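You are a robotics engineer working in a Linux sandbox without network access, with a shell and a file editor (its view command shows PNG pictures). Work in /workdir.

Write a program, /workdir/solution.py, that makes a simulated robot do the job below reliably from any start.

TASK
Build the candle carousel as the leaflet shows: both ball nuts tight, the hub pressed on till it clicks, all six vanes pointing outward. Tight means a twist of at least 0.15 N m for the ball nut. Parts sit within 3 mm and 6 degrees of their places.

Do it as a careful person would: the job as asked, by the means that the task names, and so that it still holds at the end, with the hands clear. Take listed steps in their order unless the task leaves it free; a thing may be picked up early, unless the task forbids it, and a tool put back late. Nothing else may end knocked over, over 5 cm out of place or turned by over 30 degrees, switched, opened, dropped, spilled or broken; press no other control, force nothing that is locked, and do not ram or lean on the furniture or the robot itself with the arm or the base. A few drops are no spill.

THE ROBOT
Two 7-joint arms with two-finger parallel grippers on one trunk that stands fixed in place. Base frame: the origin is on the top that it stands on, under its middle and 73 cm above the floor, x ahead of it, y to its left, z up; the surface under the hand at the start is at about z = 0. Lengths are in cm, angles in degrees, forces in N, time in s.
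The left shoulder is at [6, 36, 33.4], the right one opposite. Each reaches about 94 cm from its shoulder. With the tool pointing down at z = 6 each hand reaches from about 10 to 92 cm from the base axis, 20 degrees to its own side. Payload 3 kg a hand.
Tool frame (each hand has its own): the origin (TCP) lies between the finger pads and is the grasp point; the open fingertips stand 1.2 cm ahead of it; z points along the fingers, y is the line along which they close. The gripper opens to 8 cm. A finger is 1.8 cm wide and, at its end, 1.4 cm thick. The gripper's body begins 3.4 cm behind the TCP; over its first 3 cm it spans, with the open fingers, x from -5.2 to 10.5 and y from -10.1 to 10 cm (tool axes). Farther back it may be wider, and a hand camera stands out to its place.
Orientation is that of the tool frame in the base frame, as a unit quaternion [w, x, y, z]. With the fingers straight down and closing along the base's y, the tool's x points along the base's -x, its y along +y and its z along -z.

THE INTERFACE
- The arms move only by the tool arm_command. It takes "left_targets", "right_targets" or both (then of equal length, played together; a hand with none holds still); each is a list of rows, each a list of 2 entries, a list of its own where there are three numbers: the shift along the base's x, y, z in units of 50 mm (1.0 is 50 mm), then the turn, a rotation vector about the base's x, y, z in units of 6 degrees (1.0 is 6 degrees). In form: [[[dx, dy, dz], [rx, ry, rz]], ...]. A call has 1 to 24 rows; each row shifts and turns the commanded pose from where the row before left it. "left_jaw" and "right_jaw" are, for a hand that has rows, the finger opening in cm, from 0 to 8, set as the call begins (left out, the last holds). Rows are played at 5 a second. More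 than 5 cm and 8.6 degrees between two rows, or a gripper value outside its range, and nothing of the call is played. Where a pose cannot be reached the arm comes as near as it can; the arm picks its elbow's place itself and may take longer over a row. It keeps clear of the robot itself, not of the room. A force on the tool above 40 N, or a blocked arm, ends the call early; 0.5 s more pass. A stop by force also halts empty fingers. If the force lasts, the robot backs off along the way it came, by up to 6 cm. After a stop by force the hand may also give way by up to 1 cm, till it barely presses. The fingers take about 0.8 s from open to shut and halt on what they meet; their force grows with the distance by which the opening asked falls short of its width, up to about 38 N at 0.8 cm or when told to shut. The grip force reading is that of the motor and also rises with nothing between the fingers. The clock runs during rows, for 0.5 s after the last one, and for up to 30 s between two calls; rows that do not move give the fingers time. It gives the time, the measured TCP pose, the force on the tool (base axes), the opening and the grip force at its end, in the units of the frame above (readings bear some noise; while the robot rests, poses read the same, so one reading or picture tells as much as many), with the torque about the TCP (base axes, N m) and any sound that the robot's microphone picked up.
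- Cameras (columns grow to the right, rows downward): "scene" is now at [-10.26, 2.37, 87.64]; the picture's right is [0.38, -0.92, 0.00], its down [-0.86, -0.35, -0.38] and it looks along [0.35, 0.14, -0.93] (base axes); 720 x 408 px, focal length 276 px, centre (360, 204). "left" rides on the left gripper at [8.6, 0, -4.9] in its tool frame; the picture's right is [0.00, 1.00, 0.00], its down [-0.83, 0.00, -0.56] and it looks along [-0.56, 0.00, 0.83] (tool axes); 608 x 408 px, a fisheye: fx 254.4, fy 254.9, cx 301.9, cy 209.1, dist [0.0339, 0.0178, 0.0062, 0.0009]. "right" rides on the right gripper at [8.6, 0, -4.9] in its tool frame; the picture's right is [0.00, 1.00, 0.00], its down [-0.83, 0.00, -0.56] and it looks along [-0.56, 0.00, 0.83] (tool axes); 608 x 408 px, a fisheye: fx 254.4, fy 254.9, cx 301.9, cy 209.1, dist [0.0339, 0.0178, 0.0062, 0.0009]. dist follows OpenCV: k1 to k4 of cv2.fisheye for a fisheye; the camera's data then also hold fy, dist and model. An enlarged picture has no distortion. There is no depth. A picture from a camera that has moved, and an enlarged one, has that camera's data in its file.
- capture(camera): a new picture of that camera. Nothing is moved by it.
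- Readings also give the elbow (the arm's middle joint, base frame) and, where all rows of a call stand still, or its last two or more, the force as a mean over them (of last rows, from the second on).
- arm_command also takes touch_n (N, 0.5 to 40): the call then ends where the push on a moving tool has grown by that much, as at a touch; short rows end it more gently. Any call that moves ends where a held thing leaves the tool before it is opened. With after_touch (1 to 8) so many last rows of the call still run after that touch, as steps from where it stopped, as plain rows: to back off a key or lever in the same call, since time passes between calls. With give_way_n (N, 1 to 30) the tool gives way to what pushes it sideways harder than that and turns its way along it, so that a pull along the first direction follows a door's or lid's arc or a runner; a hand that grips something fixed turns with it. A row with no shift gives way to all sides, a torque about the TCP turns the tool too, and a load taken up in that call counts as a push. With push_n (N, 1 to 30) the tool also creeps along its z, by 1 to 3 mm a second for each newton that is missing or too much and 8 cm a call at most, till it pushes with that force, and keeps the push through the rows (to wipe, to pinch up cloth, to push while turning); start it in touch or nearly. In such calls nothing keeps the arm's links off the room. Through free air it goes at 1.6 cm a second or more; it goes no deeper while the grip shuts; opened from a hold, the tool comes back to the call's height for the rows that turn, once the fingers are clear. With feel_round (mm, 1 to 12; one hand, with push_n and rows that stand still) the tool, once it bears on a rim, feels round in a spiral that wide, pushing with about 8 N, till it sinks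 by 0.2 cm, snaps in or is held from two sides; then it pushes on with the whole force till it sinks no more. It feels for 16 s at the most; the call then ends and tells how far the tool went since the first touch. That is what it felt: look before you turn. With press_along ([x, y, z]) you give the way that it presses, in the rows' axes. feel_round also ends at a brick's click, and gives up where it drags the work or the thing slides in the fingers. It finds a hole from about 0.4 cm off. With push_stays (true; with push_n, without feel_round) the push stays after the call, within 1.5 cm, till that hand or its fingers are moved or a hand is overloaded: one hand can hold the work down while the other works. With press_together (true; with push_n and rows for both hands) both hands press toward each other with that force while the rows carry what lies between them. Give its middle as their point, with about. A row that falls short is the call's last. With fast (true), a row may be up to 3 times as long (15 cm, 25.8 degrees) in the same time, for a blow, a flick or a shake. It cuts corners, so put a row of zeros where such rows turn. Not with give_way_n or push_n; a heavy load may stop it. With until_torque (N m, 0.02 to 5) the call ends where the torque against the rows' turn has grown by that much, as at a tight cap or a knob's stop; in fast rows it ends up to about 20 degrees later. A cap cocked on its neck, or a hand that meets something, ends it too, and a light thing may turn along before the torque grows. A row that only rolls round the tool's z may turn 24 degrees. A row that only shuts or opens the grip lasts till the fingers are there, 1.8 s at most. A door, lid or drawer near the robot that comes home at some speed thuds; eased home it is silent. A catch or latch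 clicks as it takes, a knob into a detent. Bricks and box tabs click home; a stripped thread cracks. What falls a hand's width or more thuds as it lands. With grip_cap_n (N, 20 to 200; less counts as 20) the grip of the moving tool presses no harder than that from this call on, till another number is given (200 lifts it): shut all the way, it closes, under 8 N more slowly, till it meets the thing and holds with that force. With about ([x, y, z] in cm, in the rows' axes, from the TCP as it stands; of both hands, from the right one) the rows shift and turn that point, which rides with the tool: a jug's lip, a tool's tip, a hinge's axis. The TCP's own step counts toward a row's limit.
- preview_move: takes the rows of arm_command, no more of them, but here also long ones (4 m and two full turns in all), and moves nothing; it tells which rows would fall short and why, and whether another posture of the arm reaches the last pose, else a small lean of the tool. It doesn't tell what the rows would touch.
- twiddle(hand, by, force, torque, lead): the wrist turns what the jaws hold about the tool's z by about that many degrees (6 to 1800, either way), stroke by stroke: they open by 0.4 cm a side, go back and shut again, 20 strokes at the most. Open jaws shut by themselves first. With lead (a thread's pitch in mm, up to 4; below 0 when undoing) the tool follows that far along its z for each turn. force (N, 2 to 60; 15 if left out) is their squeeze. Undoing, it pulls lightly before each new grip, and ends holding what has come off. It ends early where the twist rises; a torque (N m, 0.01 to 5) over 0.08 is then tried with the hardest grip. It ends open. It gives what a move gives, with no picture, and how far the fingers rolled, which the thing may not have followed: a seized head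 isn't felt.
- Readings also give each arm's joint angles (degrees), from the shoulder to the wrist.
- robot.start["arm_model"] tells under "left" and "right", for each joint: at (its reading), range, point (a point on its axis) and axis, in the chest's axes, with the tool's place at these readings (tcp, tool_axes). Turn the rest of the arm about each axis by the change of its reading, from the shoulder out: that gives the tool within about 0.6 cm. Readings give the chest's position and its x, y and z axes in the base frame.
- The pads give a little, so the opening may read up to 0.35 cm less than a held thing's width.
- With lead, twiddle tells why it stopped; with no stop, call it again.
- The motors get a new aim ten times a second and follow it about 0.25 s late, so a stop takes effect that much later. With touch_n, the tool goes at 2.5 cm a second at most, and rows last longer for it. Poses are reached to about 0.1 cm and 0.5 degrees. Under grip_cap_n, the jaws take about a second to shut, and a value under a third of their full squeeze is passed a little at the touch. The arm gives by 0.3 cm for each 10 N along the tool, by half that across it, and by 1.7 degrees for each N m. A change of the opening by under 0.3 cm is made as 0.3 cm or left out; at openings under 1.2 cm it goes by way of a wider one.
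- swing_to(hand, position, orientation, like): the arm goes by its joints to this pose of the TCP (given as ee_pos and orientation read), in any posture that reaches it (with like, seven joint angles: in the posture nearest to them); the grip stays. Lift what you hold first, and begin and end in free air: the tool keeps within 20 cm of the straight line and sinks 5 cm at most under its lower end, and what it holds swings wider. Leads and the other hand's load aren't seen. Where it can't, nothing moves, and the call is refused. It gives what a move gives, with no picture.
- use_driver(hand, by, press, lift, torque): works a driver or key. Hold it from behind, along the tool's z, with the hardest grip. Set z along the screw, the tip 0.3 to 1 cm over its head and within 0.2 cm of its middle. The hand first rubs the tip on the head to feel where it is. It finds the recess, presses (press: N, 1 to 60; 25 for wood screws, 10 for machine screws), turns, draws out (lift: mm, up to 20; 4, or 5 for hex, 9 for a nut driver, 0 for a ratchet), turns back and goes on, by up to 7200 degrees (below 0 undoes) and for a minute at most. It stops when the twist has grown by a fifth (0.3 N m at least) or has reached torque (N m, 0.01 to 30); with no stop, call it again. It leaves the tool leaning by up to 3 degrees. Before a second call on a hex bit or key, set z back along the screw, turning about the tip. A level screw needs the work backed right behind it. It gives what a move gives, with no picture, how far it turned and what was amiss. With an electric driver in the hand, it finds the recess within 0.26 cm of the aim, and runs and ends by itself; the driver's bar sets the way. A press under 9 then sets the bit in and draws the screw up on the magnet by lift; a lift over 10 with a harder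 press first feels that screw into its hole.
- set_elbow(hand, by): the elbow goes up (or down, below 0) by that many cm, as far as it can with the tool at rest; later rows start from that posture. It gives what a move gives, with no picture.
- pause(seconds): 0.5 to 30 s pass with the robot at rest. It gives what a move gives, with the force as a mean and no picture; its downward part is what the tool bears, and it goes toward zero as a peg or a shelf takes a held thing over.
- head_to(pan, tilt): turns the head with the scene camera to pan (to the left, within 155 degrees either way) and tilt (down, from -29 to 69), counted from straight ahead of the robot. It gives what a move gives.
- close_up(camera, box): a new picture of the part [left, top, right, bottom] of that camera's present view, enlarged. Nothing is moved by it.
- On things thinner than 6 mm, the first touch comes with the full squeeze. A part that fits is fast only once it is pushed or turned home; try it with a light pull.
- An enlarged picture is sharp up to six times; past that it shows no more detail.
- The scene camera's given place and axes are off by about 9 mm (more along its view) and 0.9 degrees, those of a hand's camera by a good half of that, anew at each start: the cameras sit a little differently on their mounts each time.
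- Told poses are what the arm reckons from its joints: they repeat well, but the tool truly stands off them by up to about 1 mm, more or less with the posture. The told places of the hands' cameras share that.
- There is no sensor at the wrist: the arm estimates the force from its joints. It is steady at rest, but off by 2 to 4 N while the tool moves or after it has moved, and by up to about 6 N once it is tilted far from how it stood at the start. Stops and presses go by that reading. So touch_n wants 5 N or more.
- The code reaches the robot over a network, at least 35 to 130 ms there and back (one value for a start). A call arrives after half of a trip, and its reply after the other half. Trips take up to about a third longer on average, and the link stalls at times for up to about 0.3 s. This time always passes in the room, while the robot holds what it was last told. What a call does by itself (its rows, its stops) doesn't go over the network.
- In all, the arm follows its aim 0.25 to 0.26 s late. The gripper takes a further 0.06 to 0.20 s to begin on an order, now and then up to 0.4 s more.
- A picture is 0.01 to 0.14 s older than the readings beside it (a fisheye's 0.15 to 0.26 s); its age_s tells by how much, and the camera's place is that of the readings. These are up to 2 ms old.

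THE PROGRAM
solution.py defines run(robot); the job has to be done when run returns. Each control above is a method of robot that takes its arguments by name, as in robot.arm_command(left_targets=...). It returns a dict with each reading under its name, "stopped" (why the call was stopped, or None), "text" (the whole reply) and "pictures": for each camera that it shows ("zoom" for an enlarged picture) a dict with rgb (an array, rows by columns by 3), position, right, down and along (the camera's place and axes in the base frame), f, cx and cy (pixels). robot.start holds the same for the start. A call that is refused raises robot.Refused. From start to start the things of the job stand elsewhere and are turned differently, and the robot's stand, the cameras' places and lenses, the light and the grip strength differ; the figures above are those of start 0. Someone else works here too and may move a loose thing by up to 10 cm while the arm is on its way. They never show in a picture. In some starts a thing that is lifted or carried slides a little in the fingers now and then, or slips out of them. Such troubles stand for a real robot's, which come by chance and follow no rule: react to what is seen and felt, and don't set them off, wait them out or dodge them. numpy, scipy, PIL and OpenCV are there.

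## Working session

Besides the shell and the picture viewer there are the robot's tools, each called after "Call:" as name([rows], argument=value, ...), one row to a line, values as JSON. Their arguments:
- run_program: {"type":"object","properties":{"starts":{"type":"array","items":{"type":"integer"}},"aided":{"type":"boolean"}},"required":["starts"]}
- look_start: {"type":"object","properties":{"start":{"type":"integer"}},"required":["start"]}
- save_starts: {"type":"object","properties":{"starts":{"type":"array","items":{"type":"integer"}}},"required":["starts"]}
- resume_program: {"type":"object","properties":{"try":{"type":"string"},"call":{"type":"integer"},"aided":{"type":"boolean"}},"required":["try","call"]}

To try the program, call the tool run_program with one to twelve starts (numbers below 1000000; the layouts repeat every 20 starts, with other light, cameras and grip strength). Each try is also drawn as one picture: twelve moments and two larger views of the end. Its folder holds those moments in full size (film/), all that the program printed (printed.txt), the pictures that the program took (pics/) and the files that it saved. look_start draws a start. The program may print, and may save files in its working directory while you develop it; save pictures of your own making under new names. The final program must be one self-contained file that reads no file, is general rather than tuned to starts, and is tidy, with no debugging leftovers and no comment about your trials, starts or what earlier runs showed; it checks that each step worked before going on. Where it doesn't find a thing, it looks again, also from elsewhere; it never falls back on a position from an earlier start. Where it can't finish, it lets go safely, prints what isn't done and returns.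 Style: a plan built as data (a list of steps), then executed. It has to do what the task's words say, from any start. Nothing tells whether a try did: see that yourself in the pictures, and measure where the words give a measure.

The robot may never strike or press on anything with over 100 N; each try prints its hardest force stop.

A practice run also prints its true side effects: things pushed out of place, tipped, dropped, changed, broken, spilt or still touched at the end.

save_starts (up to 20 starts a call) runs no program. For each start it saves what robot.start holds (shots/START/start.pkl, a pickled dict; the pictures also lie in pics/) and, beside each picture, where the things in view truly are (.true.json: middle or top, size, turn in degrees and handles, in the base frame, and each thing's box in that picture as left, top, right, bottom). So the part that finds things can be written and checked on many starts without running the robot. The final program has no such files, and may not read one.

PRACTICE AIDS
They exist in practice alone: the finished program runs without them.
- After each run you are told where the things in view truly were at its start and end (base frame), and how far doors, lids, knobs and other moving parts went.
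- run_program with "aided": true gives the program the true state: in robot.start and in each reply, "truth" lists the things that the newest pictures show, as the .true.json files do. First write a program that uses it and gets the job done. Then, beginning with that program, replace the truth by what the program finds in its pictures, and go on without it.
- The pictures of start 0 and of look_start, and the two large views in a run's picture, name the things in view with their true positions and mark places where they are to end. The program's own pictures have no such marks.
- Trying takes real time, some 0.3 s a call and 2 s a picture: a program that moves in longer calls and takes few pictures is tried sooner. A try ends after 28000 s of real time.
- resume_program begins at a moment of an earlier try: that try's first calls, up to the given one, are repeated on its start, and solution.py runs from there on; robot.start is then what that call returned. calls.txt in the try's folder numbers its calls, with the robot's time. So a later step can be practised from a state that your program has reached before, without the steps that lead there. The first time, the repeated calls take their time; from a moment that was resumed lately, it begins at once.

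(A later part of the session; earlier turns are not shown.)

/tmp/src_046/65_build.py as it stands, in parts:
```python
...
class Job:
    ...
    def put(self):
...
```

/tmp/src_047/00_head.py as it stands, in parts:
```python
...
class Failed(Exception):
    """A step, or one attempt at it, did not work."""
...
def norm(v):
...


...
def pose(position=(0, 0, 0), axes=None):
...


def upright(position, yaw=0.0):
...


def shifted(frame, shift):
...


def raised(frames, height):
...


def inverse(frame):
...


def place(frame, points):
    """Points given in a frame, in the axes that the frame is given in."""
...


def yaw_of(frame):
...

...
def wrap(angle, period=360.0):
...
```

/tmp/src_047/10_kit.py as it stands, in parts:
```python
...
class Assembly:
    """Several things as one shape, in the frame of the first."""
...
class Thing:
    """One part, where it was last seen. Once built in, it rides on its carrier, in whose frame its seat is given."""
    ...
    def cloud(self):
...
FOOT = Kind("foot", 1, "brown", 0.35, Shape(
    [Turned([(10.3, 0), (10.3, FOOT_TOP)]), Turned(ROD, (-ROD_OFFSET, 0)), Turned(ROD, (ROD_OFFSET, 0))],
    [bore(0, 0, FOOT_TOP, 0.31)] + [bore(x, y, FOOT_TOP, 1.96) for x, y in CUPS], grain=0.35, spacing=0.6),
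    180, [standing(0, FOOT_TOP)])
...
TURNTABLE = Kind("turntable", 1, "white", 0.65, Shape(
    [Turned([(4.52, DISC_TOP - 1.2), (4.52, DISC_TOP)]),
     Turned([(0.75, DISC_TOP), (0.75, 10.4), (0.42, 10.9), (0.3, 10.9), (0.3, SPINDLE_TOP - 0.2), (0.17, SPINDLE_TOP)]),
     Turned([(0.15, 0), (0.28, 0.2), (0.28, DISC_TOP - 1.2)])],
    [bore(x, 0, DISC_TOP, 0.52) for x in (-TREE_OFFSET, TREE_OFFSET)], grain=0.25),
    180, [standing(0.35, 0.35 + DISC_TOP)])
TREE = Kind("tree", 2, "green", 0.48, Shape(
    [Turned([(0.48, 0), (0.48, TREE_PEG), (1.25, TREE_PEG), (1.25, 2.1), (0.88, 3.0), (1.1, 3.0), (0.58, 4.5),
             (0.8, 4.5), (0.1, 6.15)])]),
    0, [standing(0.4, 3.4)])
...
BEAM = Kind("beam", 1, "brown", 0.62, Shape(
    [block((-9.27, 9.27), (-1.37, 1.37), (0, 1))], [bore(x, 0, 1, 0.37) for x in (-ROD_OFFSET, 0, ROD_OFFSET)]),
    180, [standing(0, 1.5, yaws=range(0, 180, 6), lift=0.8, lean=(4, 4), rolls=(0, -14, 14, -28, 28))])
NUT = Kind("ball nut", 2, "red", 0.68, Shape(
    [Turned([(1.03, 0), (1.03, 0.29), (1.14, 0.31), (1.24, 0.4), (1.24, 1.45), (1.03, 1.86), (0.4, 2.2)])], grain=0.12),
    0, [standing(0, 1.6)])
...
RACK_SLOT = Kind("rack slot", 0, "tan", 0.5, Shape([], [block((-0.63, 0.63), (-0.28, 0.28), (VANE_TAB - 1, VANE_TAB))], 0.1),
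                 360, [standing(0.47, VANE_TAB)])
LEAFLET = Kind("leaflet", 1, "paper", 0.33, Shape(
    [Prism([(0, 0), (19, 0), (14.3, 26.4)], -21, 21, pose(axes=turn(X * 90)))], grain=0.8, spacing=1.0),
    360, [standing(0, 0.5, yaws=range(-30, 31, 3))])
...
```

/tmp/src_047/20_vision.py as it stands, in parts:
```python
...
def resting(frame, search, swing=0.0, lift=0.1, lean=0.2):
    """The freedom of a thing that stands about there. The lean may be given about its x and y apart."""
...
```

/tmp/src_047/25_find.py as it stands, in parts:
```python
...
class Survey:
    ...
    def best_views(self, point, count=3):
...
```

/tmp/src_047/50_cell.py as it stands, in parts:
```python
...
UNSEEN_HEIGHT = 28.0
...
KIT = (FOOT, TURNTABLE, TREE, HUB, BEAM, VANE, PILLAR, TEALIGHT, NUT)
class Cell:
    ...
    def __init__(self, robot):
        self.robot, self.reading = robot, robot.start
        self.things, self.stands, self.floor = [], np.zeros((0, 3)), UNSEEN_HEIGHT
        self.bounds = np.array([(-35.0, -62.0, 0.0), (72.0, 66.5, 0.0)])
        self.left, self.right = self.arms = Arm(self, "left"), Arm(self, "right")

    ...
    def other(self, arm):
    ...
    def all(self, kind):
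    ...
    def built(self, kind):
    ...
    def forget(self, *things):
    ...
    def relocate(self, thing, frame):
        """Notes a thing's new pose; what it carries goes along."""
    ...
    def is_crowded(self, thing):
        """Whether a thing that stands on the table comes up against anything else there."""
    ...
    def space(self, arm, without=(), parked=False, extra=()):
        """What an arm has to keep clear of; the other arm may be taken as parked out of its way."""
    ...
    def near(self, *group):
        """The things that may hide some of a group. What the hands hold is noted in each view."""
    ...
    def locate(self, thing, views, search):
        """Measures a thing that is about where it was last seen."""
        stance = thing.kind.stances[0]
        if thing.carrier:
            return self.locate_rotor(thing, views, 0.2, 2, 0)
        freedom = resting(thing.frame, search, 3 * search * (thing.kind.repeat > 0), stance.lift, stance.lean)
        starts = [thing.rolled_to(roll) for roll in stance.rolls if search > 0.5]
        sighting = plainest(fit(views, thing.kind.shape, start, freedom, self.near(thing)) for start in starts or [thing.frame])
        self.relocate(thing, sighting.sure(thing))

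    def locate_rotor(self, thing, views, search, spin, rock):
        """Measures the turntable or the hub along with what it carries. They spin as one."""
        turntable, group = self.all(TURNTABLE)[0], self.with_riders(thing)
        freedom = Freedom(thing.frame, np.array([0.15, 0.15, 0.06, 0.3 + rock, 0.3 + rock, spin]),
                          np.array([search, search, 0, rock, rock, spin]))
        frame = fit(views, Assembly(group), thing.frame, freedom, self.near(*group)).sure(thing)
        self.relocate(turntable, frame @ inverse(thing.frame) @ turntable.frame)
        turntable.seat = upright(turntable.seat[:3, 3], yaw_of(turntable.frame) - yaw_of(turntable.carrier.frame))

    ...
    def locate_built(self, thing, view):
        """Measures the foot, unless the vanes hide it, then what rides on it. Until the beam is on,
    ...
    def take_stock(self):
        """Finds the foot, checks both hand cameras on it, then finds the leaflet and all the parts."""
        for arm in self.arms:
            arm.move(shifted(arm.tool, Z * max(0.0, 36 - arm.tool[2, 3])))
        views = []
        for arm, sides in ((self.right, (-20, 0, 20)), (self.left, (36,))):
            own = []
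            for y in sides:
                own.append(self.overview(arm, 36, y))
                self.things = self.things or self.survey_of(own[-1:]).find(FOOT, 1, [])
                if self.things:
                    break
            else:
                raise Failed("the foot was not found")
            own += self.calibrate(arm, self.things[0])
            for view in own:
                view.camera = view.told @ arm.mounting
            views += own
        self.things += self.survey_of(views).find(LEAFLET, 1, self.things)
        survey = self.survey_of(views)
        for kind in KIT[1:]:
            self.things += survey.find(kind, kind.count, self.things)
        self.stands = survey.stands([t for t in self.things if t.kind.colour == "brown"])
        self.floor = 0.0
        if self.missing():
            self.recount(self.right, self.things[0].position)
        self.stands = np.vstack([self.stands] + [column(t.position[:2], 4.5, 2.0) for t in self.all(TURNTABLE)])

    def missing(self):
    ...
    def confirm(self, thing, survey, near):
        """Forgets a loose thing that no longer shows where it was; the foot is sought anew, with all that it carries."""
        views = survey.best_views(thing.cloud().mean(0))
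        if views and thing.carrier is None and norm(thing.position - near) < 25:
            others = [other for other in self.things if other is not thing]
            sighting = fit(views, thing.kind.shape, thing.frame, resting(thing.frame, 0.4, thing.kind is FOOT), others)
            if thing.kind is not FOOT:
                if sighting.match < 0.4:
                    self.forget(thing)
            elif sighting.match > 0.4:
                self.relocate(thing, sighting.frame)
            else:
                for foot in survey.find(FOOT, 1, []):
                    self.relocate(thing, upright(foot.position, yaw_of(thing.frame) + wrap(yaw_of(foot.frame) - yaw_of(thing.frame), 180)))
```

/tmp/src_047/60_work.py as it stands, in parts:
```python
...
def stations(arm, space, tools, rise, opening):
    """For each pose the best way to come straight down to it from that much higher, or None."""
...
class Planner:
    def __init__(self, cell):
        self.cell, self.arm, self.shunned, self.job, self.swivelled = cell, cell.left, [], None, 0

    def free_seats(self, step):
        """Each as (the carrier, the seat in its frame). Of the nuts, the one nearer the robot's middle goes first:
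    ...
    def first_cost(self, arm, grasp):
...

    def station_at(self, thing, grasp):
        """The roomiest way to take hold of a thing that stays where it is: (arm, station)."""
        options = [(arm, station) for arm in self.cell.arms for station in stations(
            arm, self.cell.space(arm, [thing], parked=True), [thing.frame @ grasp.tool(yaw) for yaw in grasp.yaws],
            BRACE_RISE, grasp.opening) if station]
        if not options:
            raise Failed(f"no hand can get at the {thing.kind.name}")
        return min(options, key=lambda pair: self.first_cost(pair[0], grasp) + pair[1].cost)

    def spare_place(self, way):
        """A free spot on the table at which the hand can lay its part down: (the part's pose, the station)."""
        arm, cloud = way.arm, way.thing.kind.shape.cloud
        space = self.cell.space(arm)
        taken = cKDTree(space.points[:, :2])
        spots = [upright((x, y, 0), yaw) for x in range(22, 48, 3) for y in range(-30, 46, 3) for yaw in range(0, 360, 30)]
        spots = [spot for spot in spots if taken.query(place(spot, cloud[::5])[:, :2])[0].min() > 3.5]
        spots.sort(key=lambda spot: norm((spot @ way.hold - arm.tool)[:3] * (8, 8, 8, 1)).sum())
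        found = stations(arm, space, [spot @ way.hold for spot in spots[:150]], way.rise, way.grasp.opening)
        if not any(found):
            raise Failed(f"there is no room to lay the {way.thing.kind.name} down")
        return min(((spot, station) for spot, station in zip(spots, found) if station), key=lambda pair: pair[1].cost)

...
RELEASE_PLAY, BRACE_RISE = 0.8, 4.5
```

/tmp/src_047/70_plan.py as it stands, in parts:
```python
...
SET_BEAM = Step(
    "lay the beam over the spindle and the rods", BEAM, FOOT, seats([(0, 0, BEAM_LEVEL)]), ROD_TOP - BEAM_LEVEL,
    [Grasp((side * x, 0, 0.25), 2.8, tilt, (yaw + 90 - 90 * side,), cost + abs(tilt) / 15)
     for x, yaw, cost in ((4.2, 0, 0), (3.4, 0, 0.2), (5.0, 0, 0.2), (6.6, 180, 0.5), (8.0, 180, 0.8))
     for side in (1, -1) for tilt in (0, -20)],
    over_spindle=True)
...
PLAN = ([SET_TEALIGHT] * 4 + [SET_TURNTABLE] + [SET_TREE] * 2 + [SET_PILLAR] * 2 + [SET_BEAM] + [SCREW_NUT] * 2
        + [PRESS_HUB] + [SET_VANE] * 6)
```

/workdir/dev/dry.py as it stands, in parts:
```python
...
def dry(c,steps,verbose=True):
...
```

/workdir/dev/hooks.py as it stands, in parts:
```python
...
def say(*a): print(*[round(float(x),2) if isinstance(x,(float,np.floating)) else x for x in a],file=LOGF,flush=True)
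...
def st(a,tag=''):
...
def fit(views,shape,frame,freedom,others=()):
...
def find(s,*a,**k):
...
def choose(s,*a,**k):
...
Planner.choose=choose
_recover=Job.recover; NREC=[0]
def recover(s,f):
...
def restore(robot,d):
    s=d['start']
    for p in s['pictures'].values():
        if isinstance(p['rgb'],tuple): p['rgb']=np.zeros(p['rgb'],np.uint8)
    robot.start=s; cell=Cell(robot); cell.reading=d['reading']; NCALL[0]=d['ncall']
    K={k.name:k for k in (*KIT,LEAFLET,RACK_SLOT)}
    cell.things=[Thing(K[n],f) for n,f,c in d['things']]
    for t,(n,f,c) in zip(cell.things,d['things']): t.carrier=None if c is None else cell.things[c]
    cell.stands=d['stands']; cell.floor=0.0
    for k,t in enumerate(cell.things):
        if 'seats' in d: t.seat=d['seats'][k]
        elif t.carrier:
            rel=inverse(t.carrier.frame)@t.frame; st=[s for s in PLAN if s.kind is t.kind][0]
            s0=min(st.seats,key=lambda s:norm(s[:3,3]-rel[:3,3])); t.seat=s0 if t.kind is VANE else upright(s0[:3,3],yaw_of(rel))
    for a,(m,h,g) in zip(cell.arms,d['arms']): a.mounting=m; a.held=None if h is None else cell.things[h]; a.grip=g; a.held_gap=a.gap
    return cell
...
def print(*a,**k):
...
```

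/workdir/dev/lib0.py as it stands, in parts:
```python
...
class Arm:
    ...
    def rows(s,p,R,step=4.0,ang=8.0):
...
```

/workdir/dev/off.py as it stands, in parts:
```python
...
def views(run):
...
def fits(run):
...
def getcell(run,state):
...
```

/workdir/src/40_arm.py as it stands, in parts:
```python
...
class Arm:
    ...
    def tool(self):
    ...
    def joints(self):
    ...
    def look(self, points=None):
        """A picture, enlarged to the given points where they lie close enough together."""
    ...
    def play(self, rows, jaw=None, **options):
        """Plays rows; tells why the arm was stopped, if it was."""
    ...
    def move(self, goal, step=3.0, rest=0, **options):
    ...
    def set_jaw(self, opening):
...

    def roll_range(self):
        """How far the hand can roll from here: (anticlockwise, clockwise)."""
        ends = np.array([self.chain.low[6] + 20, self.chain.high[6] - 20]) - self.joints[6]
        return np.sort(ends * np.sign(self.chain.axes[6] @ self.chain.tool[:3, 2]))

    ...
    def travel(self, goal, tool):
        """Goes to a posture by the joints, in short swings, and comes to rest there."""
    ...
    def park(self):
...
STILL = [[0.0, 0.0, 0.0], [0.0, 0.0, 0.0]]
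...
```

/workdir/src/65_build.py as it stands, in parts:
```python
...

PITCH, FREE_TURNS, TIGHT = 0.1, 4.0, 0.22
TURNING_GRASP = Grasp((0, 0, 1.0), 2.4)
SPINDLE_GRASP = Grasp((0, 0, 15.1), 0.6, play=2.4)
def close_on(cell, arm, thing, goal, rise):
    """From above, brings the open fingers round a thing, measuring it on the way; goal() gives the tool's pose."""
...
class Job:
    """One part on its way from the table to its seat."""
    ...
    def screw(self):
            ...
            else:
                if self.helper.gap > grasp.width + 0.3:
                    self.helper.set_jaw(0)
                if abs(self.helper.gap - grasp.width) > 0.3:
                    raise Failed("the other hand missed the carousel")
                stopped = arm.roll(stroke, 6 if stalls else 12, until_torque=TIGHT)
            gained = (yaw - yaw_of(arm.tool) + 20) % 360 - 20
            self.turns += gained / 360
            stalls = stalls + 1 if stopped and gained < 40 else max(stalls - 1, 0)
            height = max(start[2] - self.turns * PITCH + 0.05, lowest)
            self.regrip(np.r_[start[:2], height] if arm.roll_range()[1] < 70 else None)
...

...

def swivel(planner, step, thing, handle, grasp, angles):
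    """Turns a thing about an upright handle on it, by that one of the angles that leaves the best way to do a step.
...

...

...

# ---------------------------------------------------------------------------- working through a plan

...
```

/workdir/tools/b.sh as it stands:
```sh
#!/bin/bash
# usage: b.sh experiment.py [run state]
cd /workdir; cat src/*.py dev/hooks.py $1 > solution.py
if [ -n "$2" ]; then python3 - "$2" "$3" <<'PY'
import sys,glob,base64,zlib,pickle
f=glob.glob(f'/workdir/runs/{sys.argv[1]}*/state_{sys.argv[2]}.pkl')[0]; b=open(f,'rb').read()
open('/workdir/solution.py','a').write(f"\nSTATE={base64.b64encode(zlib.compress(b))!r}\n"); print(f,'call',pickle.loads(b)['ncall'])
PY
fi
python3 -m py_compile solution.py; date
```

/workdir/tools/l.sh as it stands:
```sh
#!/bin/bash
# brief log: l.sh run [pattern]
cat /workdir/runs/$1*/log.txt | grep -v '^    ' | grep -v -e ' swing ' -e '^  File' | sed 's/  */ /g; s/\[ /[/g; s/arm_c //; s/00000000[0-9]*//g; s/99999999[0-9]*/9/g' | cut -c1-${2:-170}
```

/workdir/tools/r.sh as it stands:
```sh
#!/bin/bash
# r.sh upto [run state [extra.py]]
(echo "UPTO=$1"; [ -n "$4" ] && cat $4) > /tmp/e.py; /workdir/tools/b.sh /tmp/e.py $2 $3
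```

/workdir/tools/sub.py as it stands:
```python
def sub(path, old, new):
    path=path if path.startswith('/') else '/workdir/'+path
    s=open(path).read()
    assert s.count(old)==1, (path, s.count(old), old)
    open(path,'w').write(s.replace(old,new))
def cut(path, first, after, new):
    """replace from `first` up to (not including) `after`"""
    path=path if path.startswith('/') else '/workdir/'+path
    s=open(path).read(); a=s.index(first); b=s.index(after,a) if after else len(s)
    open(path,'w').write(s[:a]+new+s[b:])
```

View /workdir/runs/049_start38/film.png

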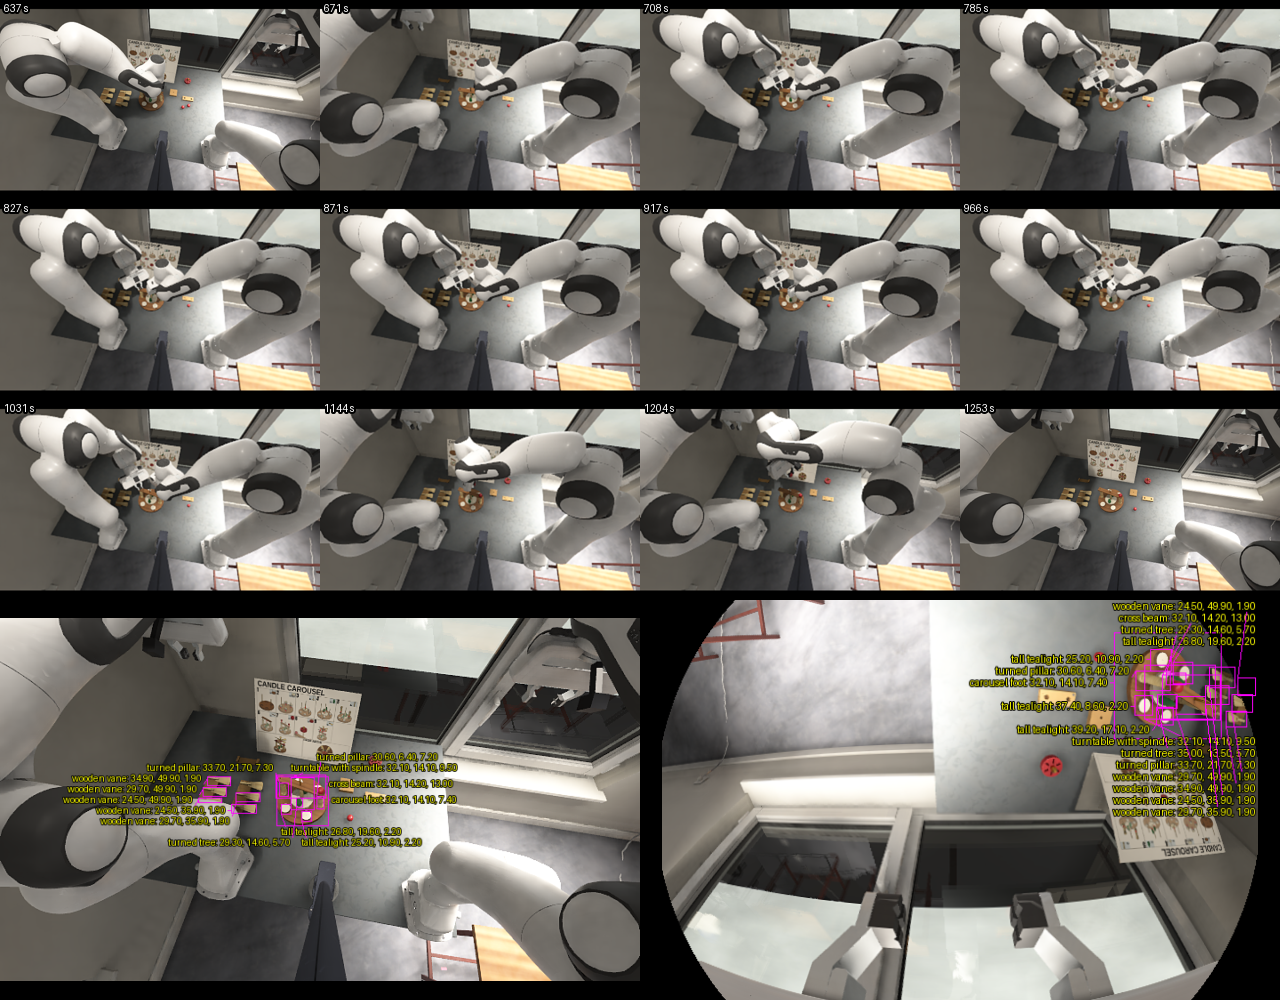

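```bash
cd /workdir && cat dev/off.py; cat dev/dry.py; cat /tmp/p8.py
```

```text
import sys,glob,json,pickle,time
sys.path.insert(0,'/workdir/tools')
from sh import load
from sheet import sheet
for f in sorted(glob.glob('/workdir/src/*.py')): exec(compile(open(f).read(),f,'exec'))
np.set_printoptions(precision=2,suppress=True,linewidth=170)
def views(run):
    out=[]
    for d in load(glob.glob('/workdir/runs/'+run+'*')[0]):
        v=View.__new__(View); v.load=[]; v.__dict__.update(d['view']); v.meta=d; v.cache={}; out.append(v)
    return out
def truth(n):
    f=glob.glob(f'/workdir/shots/{n%20}/**/*scene.true.json',recursive=True)[0]
    return json.load(open(f))
def draw(view,shape,frame,img=None,col=(0,255,0),k=1,others=()):
    if img is None: img=cv2.resize(view.rgb,None,fx=k,fy=k,interpolation=cv2.INTER_CUBIC)
    p,_=outline(view,shape,frame,others)
    for u,v in (view.project(place(frame,p))+0.5)*k-0.5:
        if 0<=int(round(v))<img.shape[0] and 0<=int(round(u))<img.shape[1]: img[int(round(v)),int(round(u))]=col
    return img
def cal11(n,tags=('wide',)):
    CAL=pickle.load(open('/tmp/cal11.pkl','rb')); V=[v for v in views(f'011_start{n}') if v.meta['tag'] in tags]
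    for v in V:
        v.camera=v.told@CAL[n,v.meta['side']][0]
        if v.dist is not None: v.grey=table_grey(v)
    return V
def flat_rgb(v,z,xs=(0,72),ys=(-58,64),g=0.2):
    P=np.stack(np.meshgrid(np.arange(xs[1],xs[0],-g),np.arange(ys[1],ys[0],-g),[z],indexing='ij'),-1)[:,:,0]
    return v.sample(v.rgb,v.project(P))*v.shows(P)[...,None]
def ray(v,px):
    d=(np.array(px,float)-v.centre)/v.focal; r=norm(d)
    if v.dist is not None:
        th=r
        for _ in range(20): th=r/np.polyval([*v.dist[::-1],1],th**2)
        loc=np.r_[d/r*np.sin(th),np.cos(th)]
    else: loc=unit(np.r_[d,1])
    return v.camera[:3,:3]@loc
def onz(v,px,z=0):
    d=ray(v,px); return v.eye+d*(z-v.eye[2])/d[2]
def tri(*obs):
    A=np.zeros((3,3));b=np.zeros(3)
    for v,px in obs:
        d=ray(v,px);M=np.eye(3)-np.outer(d,d);A+=M;b+=M@v.eye
    return np.linalg.solve(A,b)
def fits(run):
    F=[]
    try:
        with open(glob.glob('/workdir/runs/'+run+'*')[0]+'/fits.pkl','rb') as f:
            while True: F.append(pickle.load(f))
    except EOFError: return F
def dimfit(vs,shape,frame,free=(1,1,1,0,0,0,1,1,0),others=(),reaches=(10,8,6,4,3,2)):
    """pose + radial %, vertical %, y-extra %"""
    from scipy.optimize import least_squares
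    free=np.array(free,bool); x=np.zeros(9)
    def W(x,p): return place(pose(frame[:3,3]+x[:3],turn(x[3:6])@frame[:3,:3]),p*(1+np.array([x[6],x[6]+x[8],x[7]])/100))
    for reach in reaches:
        fd=[]
        for v in vs:
            p,t=outline(v,shape,pose(frame[:3,3]+x[:3],turn(x[3:6])@frame[:3,:3]),others)
            if len(p)>5: fd.append((v,p,*nearest_edges(v,W(x,p),t@frame[:3,:3].T,reach if v.dist is None else min(reach,3))))
        def res(z):
            y=x.copy(); y[free]=z
            return np.concatenate([np.sum((v.project(W(y,p))-px)*n,1)*np.sqrt(w) for v,p,px,n,w in fd])
        r=least_squares(res,x[free],loss='cauchy',f_scale=reach/5); x[free]=r.x
    return frame[:3,3]+x[:3],x[3:6],x[6:],np.median(abs(r.fun))
def getcell(run,state):
    class R: Refused=Exception
    d=pickle.load(open(glob.glob(f'/workdir/runs/{run}*/state_{state}.pkl')[0],'rb'))
    src=open('/workdir/dev/hooks.py').read(); ns=dict(globals(),NCALL=[0]); exec(src[src.index('def restore'):src.index('_undone=')],ns)
    return ns['restore'](R(),d)
exec(open('/workdir/dev/off.py').read())
def setarm(c,a,j):
    T=a.chain.forward(j)[0][0]; x,y,z,w=Rotation.from_matrix(T[:3,:3]).as_quat()
    c.reading.update({a.side+'_ee_pos':T[:3,3].tolist(),a.side+'_orientation':[w,x,y,z],a.side+'_joint angles':list(j)})
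def parked(a):
    T=pose(a.chain.shoulder*(X+Y)+(33,3*a.outward,54),tool_axes(0)); j=a.postures(T[None])[1]; return j[abs(j[:,4]).argmin()]
def dry(c,steps,verbose=True):
    p=Planner(c); out=[]
    for step in steps:
        t=time.process_time(); p.shunned=[]
        w=p.choose(step)
        if not w and step.kind is VANE:
            w=p.choose(SHUNT_VANE)
            if w:
                out.append('[shunt%d %s %.1f]'%(w.grasp.tilt,w.carrier.position[:2].round(),w.cost)); setarm(c,w.arm,w.put.joints); w.thing.frame=w.carrier.frame; c.things.remove(w.carrier); w=p.choose(step)
        if step.kind is NUT and c.built(NUT) and (not w or w.put.cost>step.bearable):
            ft=c.all(FOOT)[0]; f=ft.frame; ax=pose(c.built(NUT)[0].position); o=[]; T=lambda a: ax@upright((0,0,0),a)@inverse(ax)@f
            for a in (0,-8,-16,-24):
                c.relocate(ft,T(a)); w=p.choose(step)
                if w: o.append((round(w.cost+bool(a)*(.2+abs(a)/200+2*c.is_crowded(ft)),1),a))
            out.append('[swivel %s]'%o); c.relocate(ft,f); out.append(p.station_at(c.built(NUT)[0],TURNING_GRASP)[0].side)
            if o: c.relocate(ft,T(min(o)[1])); w=p.choose(step)
        if (not w or w.put.cost>step.bearable) and step.kind is TREE:
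            tt=c.all(TURNTABLE)[0]; f=tt.frame; o=[]
            for a in range(-150,181,30):
                c.relocate(tt,f@upright((0,0,0),a)); w=p.choose(step)
                if w: o.append((round(w.cost,1),a))
            out.append('[spin %s]'%sorted(o)[:2])
            if o: c.relocate(tt,f@upright((0,0,0),min(o)[1])); w=p.choose(step)
        if not w: out.append('FAIL '+step.kind.name); continue
        if step.leaves: c.things.append(Thing(RACK_SLOT,w.thing.frame))
        o=c.other(w.arm); setarm(c,o,parked(o)); setarm(c,w.arm,w.put.joints)
        b=''
        if step.braces:
            setarm(c,w.arm,w.arm.chain.solve(w.put.tool[None],w.put.joints)[0][0])
            try:
                g,s=p.brace(step,w); b='/%s%d:%.1f'%('b' if g.width>1 else 'rod',g.tilt,s.cost)
                o.route(c.space(o),o.joints,s.joints,g.opening,[])
            except Failed: b+='/NOBRACE'
            setarm(c,w.arm,w.put.joints)
        car=w.carrier; w.thing.frame=car.frame@w.seat; w.thing.carrier=car; w.thing.seat=w.seat
        out.append('%s:%s%d%s/%.1f%s%s'%(step.kind.name[:3],w.arm.side[0],w.grasp.tilt,'R' if w.grasp.yaws==(180,) and step.kind is VANE else '',w.cost,b,'(%ds)'%(time.process_time()-t) if time.process_time()-t>6 else ''))
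    return ' '.join(out).replace('np.float64','')

def prebuild(c,steps):
    p=Planner(c)
    for step in steps:
        car,seat=p.free_seats(step)[0]; t=c.loose(step.kind)[0]; t.frame=car.frame@seat; t.carrier=car; t.seat=seat
exec(open('/workdir/dev/dry.py').read())
for r in sys.argv[1:]:
    c=getcell('046_start'+r,0); t=time.process_time(); prebuild(c,PLAN[:10]); o=dry(c,PLAN[10:]); print(r,o,'cpu %d'%(time.process_time()-t),flush=True)
```

```bash
cd /workdir && cat > /tmp/p14.py <<'E'
exec(open('/workdir/dev/off.py').read())
K={k.name:k for k in (*KIT,LEAFLET,RACK_SLOT)}
rnd=np.random.default_rng(1); rows=[]
for run in sys.argv[1:]:
    V=views(run); F=[f for f in fits(run) if f['name']=='foot' and f['freedom']['search'][0]==1.0 and f['match']>0.3]
    for f in F:
        foot=Thing(FOOT,f['frame']); group=[foot]; others=[]
        for n,fr in f['others']:
            rel=inverse(f['start'])@fr; st=[s for s in PLAN if s.kind is K[n] and s.carrier is FOOT and s.kind is not TURNTABLE]
            if st and min(norm(s[:3,3]-rel[:3,3]) for s in st[0].seats)<0.3: group.append(Thing(K[n],f['frame']@rel))
            else: others.append(Thing(K[n],fr))
        vs=[V[i] for i in f['ids']]; A=Assembly(group); t=time.process_time(); out=[]
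        for pert in (0,1):
            d=np.r_[rnd.uniform(-2,2,2),0]*pert; a=rnd.uniform(-20,20)*pert
            s=shifted(f['frame'],d)@upright((0,0,0),a)
            here,off=(fit(vs,A,s,resting(s,se,sw),others) for se,sw in ((0.6,2),(3,25)))
            err=lambda x: norm(place(x.frame,[(7.8,0,0),(-7.8,0,0)])-place(f['frame'],[(7.8,0,0),(-7.8,0,0)])).max()
            out+=[here.match,err(here),off.match,err(off)]
        rows.append([len(group),len(others),f['match']]+out)
        print(run[-2:],np.array(rows[-1]),round(time.process_time()-t,1),flush=True)
E
python3 /tmp/p14.py 047_start34 047_start38 > /tmp/o1.txt & python3 /tmp/p14.py 047_start41 047_start47 > /tmp/o2.txt; wait; cat /tmp/o1.txt | head -50; wc -l /tmp/o?.txt
```

```text
34 [1.   3.   0.89 0.88 0.01 0.88 0.   0.16 1.71 0.89 0.  ] 1.0
34 [2.   3.   0.82 0.8  0.05 0.8  0.05 0.15 1.95 0.8  0.05] 1.1
34 [3.   3.   0.85 0.82 0.08 0.81 0.08 0.22 1.13 0.81 0.08] 1.3
34 [4.   3.   0.86 0.86 0.08 0.86 0.08 0.31 2.93 0.86 0.08] 1.4
34 [5.   2.   0.85 0.9  0.03 0.9  0.03 0.31 4.1  0.9  0.03] 1.3
34 [5.   3.   0.84 0.86 0.06 0.86 0.06 0.23 3.96 0.86 0.06] 1.5
34 [5.   3.   0.78 0.87 0.05 0.87 0.05 0.27 3.55 0.87 0.05] 1.5
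34 [5.   3.   0.77 0.86 0.04 0.86 0.04 0.37 0.59 0.86 0.04] 1.5
34 [5.   4.   0.88 0.83 0.11 0.83 0.11 0.23 2.94 0.83 0.11] 1.8
34 [5.   4.   0.71 0.82 0.04 0.81 0.04 0.81 0.04 0.82 0.04] 1.5
34 [6.   4.   0.75 0.84 0.04 0.84 0.04 0.25 1.61 0.84 0.04] 1.9
34 [7.   4.   0.82 0.85 0.06 0.85 0.06 0.22 3.19 0.85 0.06] 2.5
34 [7.   4.   0.79 0.85 0.04 0.85 0.04 0.29 3.47 0.85 0.04] 2.4
34 [8.   4.   0.77 0.75 0.11 0.75 0.11 0.16 2.42 0.74 0.11] 3.0
34 [8.   4.   0.76 0.75 0.1  0.75 0.1  0.42 2.28 0.75 0.1 ] 5.9
34 [8.   4.   0.7  0.7  0.16 0.7  0.16 0.3  2.88 0.7  0.16] 5.3
34 [9.   4.   0.81 0.71 0.15 0.71 0.15 0.71 0.15 0.71 0.15] 3.4
34 [9.   4.   0.74 0.73 0.14 0.73 0.15 0.2  2.17 0.73 0.14] 5.6
34 [9.   4.   0.78 0.76 0.12 0.76 0.12 0.3  2.78 0.75 0.12] 5.4
34 [10.    4.    0.84  0.82  0.11  0.82  0.12  0.82  0.11  0.82  0.12] 3.2
34 [10.    5.    0.8   0.82  0.21  0.82  0.22  0.83  0.21  0.82  0.22] 3.4
34 [10.    6.    0.73  0.85  0.1   0.85  0.1   0.85  0.1   0.85  0.1 ] 3.6
34 [10.    7.    0.94  0.66  0.26  0.66  0.26  0.29  4.28  0.66  0.26] 4.5
34 [10.    8.    0.94  0.79  0.33  0.79  0.34  0.15  2.77  0.79  0.34] 4.1
34 [10.    9.    0.73  0.83  0.05  0.83  0.05  0.3   3.79  0.83  0.05] 4.2
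34 [10.   10.    0.66  0.73  0.06  0.73  0.06  0.2   3.73  0.73  0.06] 4.6
38 [1.   4.   0.89 0.89 0.01 0.89 0.01 0.22 3.52 0.89 0.01] 1.0
38 [2.   4.   0.9  0.67 0.01 0.67 0.01 0.29 1.98 0.66 0.01] 1.0
38 [3.   4.   0.89 0.77 0.06 0.77 0.06 0.77 0.06 0.77 0.06] 1.3
38 [4.   4.   0.87 0.79 0.08 0.79 0.08 0.26 1.93 0.79 0.08] 1.4
38 [5.   3.   0.71 0.79 0.04 0.79 0.04 0.2  3.47 0.79 0.04] 1.4
38 [5.   4.   0.75 0.76 0.07 0.76 0.07 0.4  0.99 0.75 0.07] 1.8
38 [5.   5.   0.82 0.77 0.04 0.78 0.04 0.77 0.04 0.77 0.04] 1.9
38 [5.   5.   0.75 0.83 0.05 0.83 0.05 0.83 0.05 0.83 0.05] 1.6
38 [6.   4.   0.72 0.84 0.04 0.84 0.04 0.31 2.16 0.84 0.04] 1.9
38 [7.   4.   0.76 0.85 0.05 0.84 0.05 0.85 0.05 0.85 0.05] 2.4
38 [8.   4.   0.8  0.82 0.07 0.82 0.07 0.21 3.02 0.82 0.07] 5.1
38 [8.   4.   0.73 0.71 0.09 0.71 0.1  0.22 2.53 0.7  0.09] 5.3
38 [8.   4.   0.74 0.7  0.09 0.69 0.09 0.31 2.37 0.7  0.1 ] 5.6
38 [9.   3.   0.74 0.79 0.06 0.79 0.06 0.2  4.02 0.79 0.06] 5.1
38 [9.   3.   0.73 0.79 0.06 0.79 0.06 0.22 2.51 0.79 0.05] 5.4
38 [9.   3.   0.86 0.74 0.18 0.74 0.18 0.16 2.56 0.74 0.18] 2.9
38 [9.   3.   0.9  0.74 0.08 0.74 0.08 0.13 3.37 0.74 0.08] 3.0
38 [9.   3.   0.46 0.73 0.35 0.73 0.35 0.29 4.73 0.73 0.35] 2.9
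38 [9.   4.   0.79 0.74 0.18 0.75 0.18 0.12 2.44 0.75 0.18] 3.2
38 [9.   4.   0.82 0.79 0.12 0.79 0.12 0.4  4.14 0.79 0.12] 3.6
38 [9.   4.   0.82 0.82 0.12 0.82 0.12 0.2  3.73 0.82 0.11] 5.5
38 [10.    4.    0.75  0.84  0.11  0.84  0.11  0.25  3.67  0.84  0.11] 3.1
38 [10.    5.    0.73  0.83  0.15  0.83  0.16  0.24  4.22  0.83  0.16] 3.6
38 [10.    6.    0.83  0.86  0.11  0.86  0.11  0.27  2.98  0.86  0.11] 3.7
  54 /tmp/o1.txt
  52 /tmp/o2.txt
 106 total
```

```bash
cd /workdir && cat /tmp/o1.txt /tmp/o2.txt | sed 's/[][]/ /g' | awk '{n++; if($7>$5+0.05||$8>0.6){print "jump",$0}; if($12>0.6||$11<$9+0.1&&$10>0.6){print "miss",$0}} END{print n}'
```

```text
106
```

```bash
cd /workdir && cat > /tmp/ed.py <<'E'
import sys; sys.path.insert(0,'/workdir/tools')
from sub import *
sub('src/50_cell.py','''            return self.locate_rotor(thing, views, 0.2, 2, 0)
''','''            return self.locate_rotor(thing, views, 0.2, 2, 0)
        if thing.kind is FOOT and search > 0.5:
            self.follow_foot(views)
''')
sub('src/50_cell.py','''    def locate_rotor(''','''    def follow_foot(self, views):
        """Finds the foot roughly, though it may have been pushed or turned a little way; tells whether it showed.
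        The parts that are fixed on it show its turn better than it does itself."""
        foot = self.all(FOOT)[0]
        group = [foot] + [rider for rider in self.things if rider.carrier is foot and rider.kind is not TURNTABLE]
        sighting = fit(views, Assembly(group), foot.frame, resting(foot.frame, 3.0, 25), self.near(*group))
        if sighting.match > 0.45:
            self.relocate(foot, sighting.frame)
        return sighting.match > 0.45

    def locate_rotor(''')
cut('src/50_cell.py','''        if views and thing.carrier is None and norm(thing.position - near) < 25:''',None,
'''        if not views or thing.carrier or norm(thing.position - near) > 25:
            return
        if thing.kind is not FOOT:
            others = [other for other in self.things if other is not thing]
            if fit(views, thing.kind.shape, thing.frame, resting(thing.frame, 0.4), others).match < 0.4:
                self.forget(thing)
        elif not self.follow_foot(views):
            for foot in survey.find(FOOT, 1, []):
                swing = wrap(yaw_of(foot.frame) - yaw_of(thing.frame), FOOT.repeat)
                self.relocate(thing, upright(foot.position, yaw_of(thing.frame) + swing))
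                self.follow_foot(survey.best_views(thing.cloud().mean(0)) or views)
''')

sub('src/40_arm.py','''    def roll_range(self):
        """How far the hand can roll from here: (anticlockwise, clockwise)."""
        ends = np.array([self.chain.low[6] + 20, self.chain.high[6] - 20]) - self.joints[6]
''','''    def circle(self, pivot, angle):
        """Turns the hand about the upright line through a point, in at least eight steps."""
        count = max(8, int(np.ceil(abs(angle) / 8)))
        about = (pivot - self.tool[:3, 3]) * (X + Y)
        return self.play([[[0.0, 0.0, 0.0], [0.0, 0.0, angle / count / 6]]] * count + [STILL], about=about.tolist())

    def roll_range(self, joints=None):
        """How far the hand can roll from a posture, or from here: (anticlockwise, clockwise)."""
        ends = np.array([self.chain.low[6] + 20, self.chain.high[6] - 20]) - (self.joints if joints is None else joints)[6]
''')
cut('src/60_work.py','    def station_at(','    def spare_place(','''    def handhold(self, thing, grasps, angle):
        """The roomiest way to take hold of a thing where it is and turn it by an angle: (arm, grasp, station)."""
        options = []
        for arm, grasp in itertools.product(self.cell.arms, grasps):
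            tools = [thing.frame @ grasp.tool(yaw) for yaw in grasp.yaws]
            for station in stations(arm, self.cell.space(arm, [thing], parked=True), tools, BRACE_RISE, grasp.opening):
                if station and np.prod(arm.roll_range(station.joints) + angle) < 0:
                    options.append((arm, grasp, station))
        if not options:
            raise Failed(f"no hand can get at the {thing.kind.name}")
        return min(options, key=lambda option: self.first_cost(*option[:2]) + option[2].cost)

''')
sub('src/60_work.py','''        self.cell, self.arm, self.shunned, self.job, self.swivelled = cell, cell.left, [], None, 0
''','''        self.cell, self.arm, self.shunned, self.job = cell, cell.left, [], None
''')
sub('src/50_cell.py','''        self.things, self.stands, self.floor = [], np.zeros((0, 3)), UNSEEN_HEIGHT
''','''        self.things, self.stands, self.floor, self.first_yaw = [], np.zeros((0, 3)), UNSEEN_HEIGHT, 0.0
''')
sub('src/50_cell.py','''        self.floor = 0.0
        if self.missing():''','''        self.floor, self.first_yaw = 0.0, yaw_of(self.things[0].frame)
        if self.missing():''')
cut('src/65_build.py','def swivel(','''# ---------------------------------------------------------------------------- working through''','''def swivel(planner, step, thing, pivot, angles, handle, grasps):
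    """Turns a thing about a pivot, by a handle on it, through that one of the angles that leaves the best way
    to do a step. Gives the job if that is best done as things stand."""
    cell, frame, options = planner.cell, thing.frame, []
    pivot_on_thing = place(inverse(frame), pivot)

    def turned(angle, start):
        axis = pose(place(start, pivot_on_thing))
        return axis @ upright((0, 0, 0), angle) @ inverse(axis) @ start

    for angle in angles:
        cell.relocate(thing, turned(angle, frame))
        way = planner.choose(step)
        if way:
            options.append((way.cost + bool(angle) * (0.2 + abs(angle) / 200 + 2 * cell.is_crowded(thing)), angle, way))
    cell.relocate(thing, frame)
    if not options:
        raise Failed(f"no hand can take a {step.kind.name} to its place")
    _, angle, way = min(options, key=lambda option: option[0])
    if not angle:
        return Job(planner, step, way)
    arm, grasp, station = planner.handhold(handle, grasps, angle)
    hold = inverse(frame) @ station.tool
    cell.other(arm).park()
    arm.set_jaw(grasp.opening)
    arm.travel(station.joints, station.above)
    cell.locate_built(thing, arm.look())
    close_on(cell, arm, thing, lambda: pose(place(thing.frame, hold[:3, 3]), station.tool[:3, :3]), BRACE_RISE)
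    arm.set_jaw(0)
    arm.circle(place(thing.frame, pivot_on_thing), angle)
    arm.set_jaw(grasp.opening)
    arm.move(raised(arm.tool, BRACE_RISE), 1.5, rest=2)
    cell.relocate(thing, turned(angle, thing.frame))
    if thing.carrier:
        thing.seat = thing.seat @ upright((0, 0, 0), angle)
    cell.locate_built(thing, arm.look())
    return None


def spin_turntable(planner, step):
    turntable = planner.cell.all(TURNTABLE)[0]
    return swivel(planner, step, turntable, turntable.position, range(-150, 181, 30), turntable, [SPINDLE_GRASP])


def swivel_carousel(planner, step):
    """A little way, by the beam and about the rod whose nut is not the next one."""
    cell, (foot, seat) = planner.cell, planner.free_seats(step)[0]
    so_far = wrap(yaw_of(foot.frame) - cell.first_yaw)
    angles = [0] + [angle for angle in (-21, -14, -7, 7, 14, 21) if abs(so_far + angle) < MOST_SWIVEL]
    return swivel(planner, step, foot, place(foot.frame, -seat[:3, 3]), angles, cell.all(BEAM)[0], SET_BEAM.grasps)


MOST_SWIVEL = 24


''')
sub('src/65_build.py','PITCH, FREE_TURNS, TIGHT = 0.1, 4.0, 0.22','PITCH, FREE_TURNS, LEAST_TURNS, TIGHT = 0.1, 4.0, 5.8, 0.22')
sub('src/65_build.py','stalls = stalls + 1 if stopped and gained < 40 else max(stalls - 1, 0)','stalls = stalls + 1 if stopped and gained < 40 and self.turns > LEAST_TURNS else max(stalls - 1, 0)')
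sub('dev/hooks.py',"cell.stands=d['stands']; cell.floor=0.0","cell.stands=d['stands']; cell.floor=0.0; cell.first_yaw=yaw_of(cell.things[0].frame)")
sub('dev/hooks.py',"_recover=Job.recover;","""_screw=Job.screw
def screw(s):
    try: return _screw(s)
    finally: say('TURNS',s.arm.side,s.turns)
Job.screw=screw
_recover=Job.recover;""")
cut('dev/dry.py',"        if step.kind is NUT and c.built(NUT)","        if (not w or w.put.cost>step.bearable) and step.kind is TREE",
'''        if step.kind is NUT and (not w or w.put.cost>step.bearable):
            ft,seat=p.free_seats(step)[0]; f=ft.frame; ax=pose(place(f,-seat[:3,3])); o=[]; T=lambda a: ax@upright((0,0,0),a)@inverse(ax)@f
            for a in (0,-7,-14,-21,7,14,21):
                c.relocate(ft,T(a)); w=p.choose(step)
                if w: o.append((round(w.cost+bool(a)*(.2+abs(a)/200+2*c.is_crowded(ft)),1),a))
            out.append('[swivel %s]'%sorted(o)[:3]); c.relocate(ft,f)
            if o:
                a_,g_,s_=p.handhold(c.all(BEAM)[0],SET_BEAM.grasps,min(o)[1]); out.append('by %s %s %d %.1f'%(a_.side,g_.point,g_.tilt,s_.cost))
                c.relocate(ft,T(min(o)[1])); w=p.choose(step)
''')
sub('dev/dry.py',"            if o: c.relocate(tt,f@upright","            c.relocate(tt,f); a_,g_,s_=p.handhold(tt,[SPINDLE_GRASP],min(o)[1]); out.append('by %s %.1f'%(a_.side,s_.cost))\n            if o: c.relocate(tt,f@upright")
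E
python3 /tmp/ed.py && cat > /tmp/p15.py <<'E'
exec(open('/workdir/dev/dry.py').read())
for r in sys.argv[1:]:
    c=getcell(r,10); t=time.process_time(); o=dry(c,PLAN[10:12]); print(r,o,'cpu %d'%(time.process_time()-t),flush=True)
E
ls -d runs/046*; python3 /tmp/p15.py 047_start38 047_start47 046_start32 046_start27 > /tmp/o1.txt 2>&1 & python3 /tmp/p15.py 046_start20 046_start22 046_start28 047_start34 > /tmp/o2.txt 2>&1; wait; cat /tmp/o?.txt
```

```text
runs/046_start20
runs/046_start21
runs/046_start22
runs/046_start24
runs/046_start26
runs/046_start27
runs/046_start28
runs/046_start29
runs/046_start30
runs/046_start31
runs/046_start32
runs/046_start33
047_start38 bal:r0/0.5/rod55:0.7 [swivel [((0.5), -21), ((0.6), -14), ((1.0), -7)]] by left (4.2, 0, 0.25) 0 0.0 bal:l0/0.2/b25:0.5(11s) cpu 13
047_start47 bal:r0/1.7/rod55:0.7 [swivel [((0.9), -21), ((1.4), -14), ((2.6), -7)]] by left (4.2, 0, 0.25) 0 0.0 bal:l0/0.6/b35:0.9(9s) cpu 12
046_start32 bal:r0/0.5/rod55:0.7 [swivel [((1.1), -21), ((1.5), -14), ((2.8), -7)]] by left (4.2, 0, 0.25) 0 0.1 bal:l0/0.8/b45:1.3(9s) cpu 11
046_start27 bal:r0/1.7/rod55:0.7 [swivel [((1.1), -21), ((1.6), -14), ((2.8), -7)]] by left (4.2, 0, 0.25) 0 0.1 bal:l0/0.8/b25:0.3(8s) cpu 11
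046_start20 bal:r0/0.6/rod55:0.6 [swivel [((0.5), -21), ((0.5), -14), ((1.0), -7)]] by left (4.2, 0, 0.25) 0 0.1 bal:l0/0.2/b35:0.4(15s) cpu 17
046_start22 bal:r0/0.6/rod55:0.8 [swivel [((0.5), -21), ((1.0), -14), ((1.3), -7)]] by left (-4.2, 0, 0.25) 0 0.1 bal:l0/0.2/b35:1.4(15s) cpu 18
046_start28 bal:r0/1.1/rod55:0.6 [swivel [((0.5), -21), ((1.0), -14), ((1.4), -7)]] by left (-4.2, 0, 0.25) 0 0.0 bal:l0/0.2/b25:0.5(10s) cpu 12
047_start34 bal:r0/1.2/rod55:0.6 bal:l0/1.3/b55:1.3 cpu 4
```

```bash
cd /workdir && python3 - <<'E'
import sys; sys.path.insert(0,'/workdir/tools')
from sub import *
cut('src/65_build.py','def swivel_carousel(','MOST_SWIVEL = 24','''def swivel_carousel(planner, step):
    """A little way, by the beam and about the nut that is already on."""
    cell = planner.cell
    foot, nuts = cell.all(FOOT)[0], cell.built(NUT)
    so_far = wrap(yaw_of(foot.frame) - cell.first_yaw)
    angles = [0] + [angle for angle in (-21, -14, -7, 7, 14, 21) if nuts and abs(so_far + angle) < MOST_SWIVEL]
    return swivel(planner, step, foot, (nuts or [foot])[0].position, angles, cell.all(BEAM)[0], SET_BEAM.grasps)


''')
E
grep -l "WAY turntable" runs/04[67]*/log.txt | while read f; do echo $f $(grep -c "WAY tree" $f); done | awk '$2>2'; cat > /tmp/p16.py <<'E'
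exec(open('/workdir/dev/dry.py').read())
for r in sys.argv[1:]:
    c=getcell(r,5); t=time.process_time(); o=dry(c,PLAN[5:7]); print(r,o,'cpu %d'%(time.process_time()-t),flush=True)
E
```

```text
runs/046_start20/log.txt 3
runs/047_start34/log.txt 6
runs/047_start36/log.txt 5
runs/047_start37/log.txt 5
runs/047_start39/log.txt 4
runs/047_start41/log.txt 6
runs/047_start45/log.txt 6
```

```bash
cd /workdir && python3 /tmp/p16.py 047_start34 047_start36 047_start37 > /tmp/o1.txt 2>&1 & python3 /tmp/p16.py 047_start39 047_start41 047_start45 > /tmp/o2.txt 2>&1; wait; cat /tmp/o?.txt
```

```text
047_start34 tre:l-55/2.7(21s) [spin [((2.7), 180), ((3.1), -150)]] by right 0.0 tre:r-55/2.7(226s) cpu 247
047_start36 tre:r-55/2.4 [spin [((2.5), 180), ((3.1), -150)]] by right 0.0 tre:r-55/2.5(58s) cpu 61
047_start37 tre:r-55/2.6(15s) [spin [((2.3), 180), ((3.0), -150)]] by right 0.0 tre:r-55/2.3(63s) cpu 78
047_start39 tre:r-55/2.8 [spin [((2.7), 180), ((3.4), 150)]] by right 0.0 tre:r-55/2.7(31s) cpu 34
047_start41 tre:r-55/2.5(12s) [spin [((2.4), 180), ((3.1), 150)]] by right 0.0 tre:r-55/2.4(88s) cpu 101
047_start45 tre:r-55/2.0 [spin [((1.7), 180), ((2.3), -150)]] by right 0.0 tre:r-55/1.7(88s) cpu 91
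```

```bash
cd /workdir && for s in 34 41 45; do echo == $s; tools/l.sh 047_start$s 120 | sed -n '/^STATE 5/,/^STATE 7/p' | grep -E "^WAY|^STATE|TROUBLE" | awk '{print $1,$2,$6,$7,$8,$9,$10,$11,$12,$13,$14,$15}' | tr '\n' ';' | cut -c1-900; echo; done
```

```text
== 34
STATE 5 475         ;WAY tree left tilt -55 yaws -105 -168 cost 2.72 0.87 1.47;STATE 6 643         ;WAY none          ;WAY tree left tilt -55 yaws -60 -168 cost 2.96 0.57 2.01;WAY tree left tilt -55 yaws -60 -168 cost 3.72 0.57 2.77;WAY none          ;WAY none          ;WAY none          ;WAY none          ;WAY none          ;WAY none          ;WAY none          ;WAY none          ;WAY tree right tilt -55 yaws -60 177 cost 3.8 1.1 1.82;WAY tree right tilt -55 yaws -60 177 cost 2.75 1.1 1.17;WAY tree right tilt -55 yaws -60 174 cost 2.69 1.1 1.12;STATE 7 1163         ;

== 41
STATE 5 645         ;WAY tree right tilt -55 yaws -15 165 cost 2.52 0.64 1.2;STATE 6 786         ;WAY none          ;WAY tree right tilt -55 yaws -45 165 cost 3.62 0.85 2.4;WAY none          ;WAY none          ;WAY none          ;WAY none          ;WAY none          ;WAY none          ;WAY tree right tilt -55 yaws -45 15 cost 3.66 0.85 2.63;WAY none          ;WAY none          ;WAY tree right tilt -55 yaws -45 180 cost 3.09 0.85 1.82;WAY tree right tilt -55 yaws -45 165 cost 2.43 0.85 1.22;WAY tree right tilt -55 yaws -45 165 cost 2.41 0.85 1.2;STATE 7 1097         ;

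== 45
STATE 5 747         ;WAY tree right tilt -55 yaws -30 7 cost 1.97 0.71 0.71;STATE 6 813         ;WAY none          ;WAY tree right tilt -55 yaws -45 7 cost 2.33 0.85 1.33;WAY none          ;WAY none          ;WAY none          ;WAY none          ;WAY none          ;WAY none          ;WAY tree right tilt -55 yaws -45 -158 cost 4.66 0.85 3.27;WAY none          ;WAY none          ;WAY tree right tilt -55 yaws -45 7 cost 2.33 0.85 1.34;WAY tree right tilt -55 yaws -45 7 cost 1.74 0.85 0.75;WAY tree right tilt -55 yaws -45 4 cost 1.73 0.85 0.74;STATE 7 1093         ;
```

```bash
cd /workdir && tools/r.sh 19 && rm -rf backup/src_050 && cp -r src backup/src_050 && grep -c STATE= solution.py
```

```text
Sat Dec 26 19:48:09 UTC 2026
0
```

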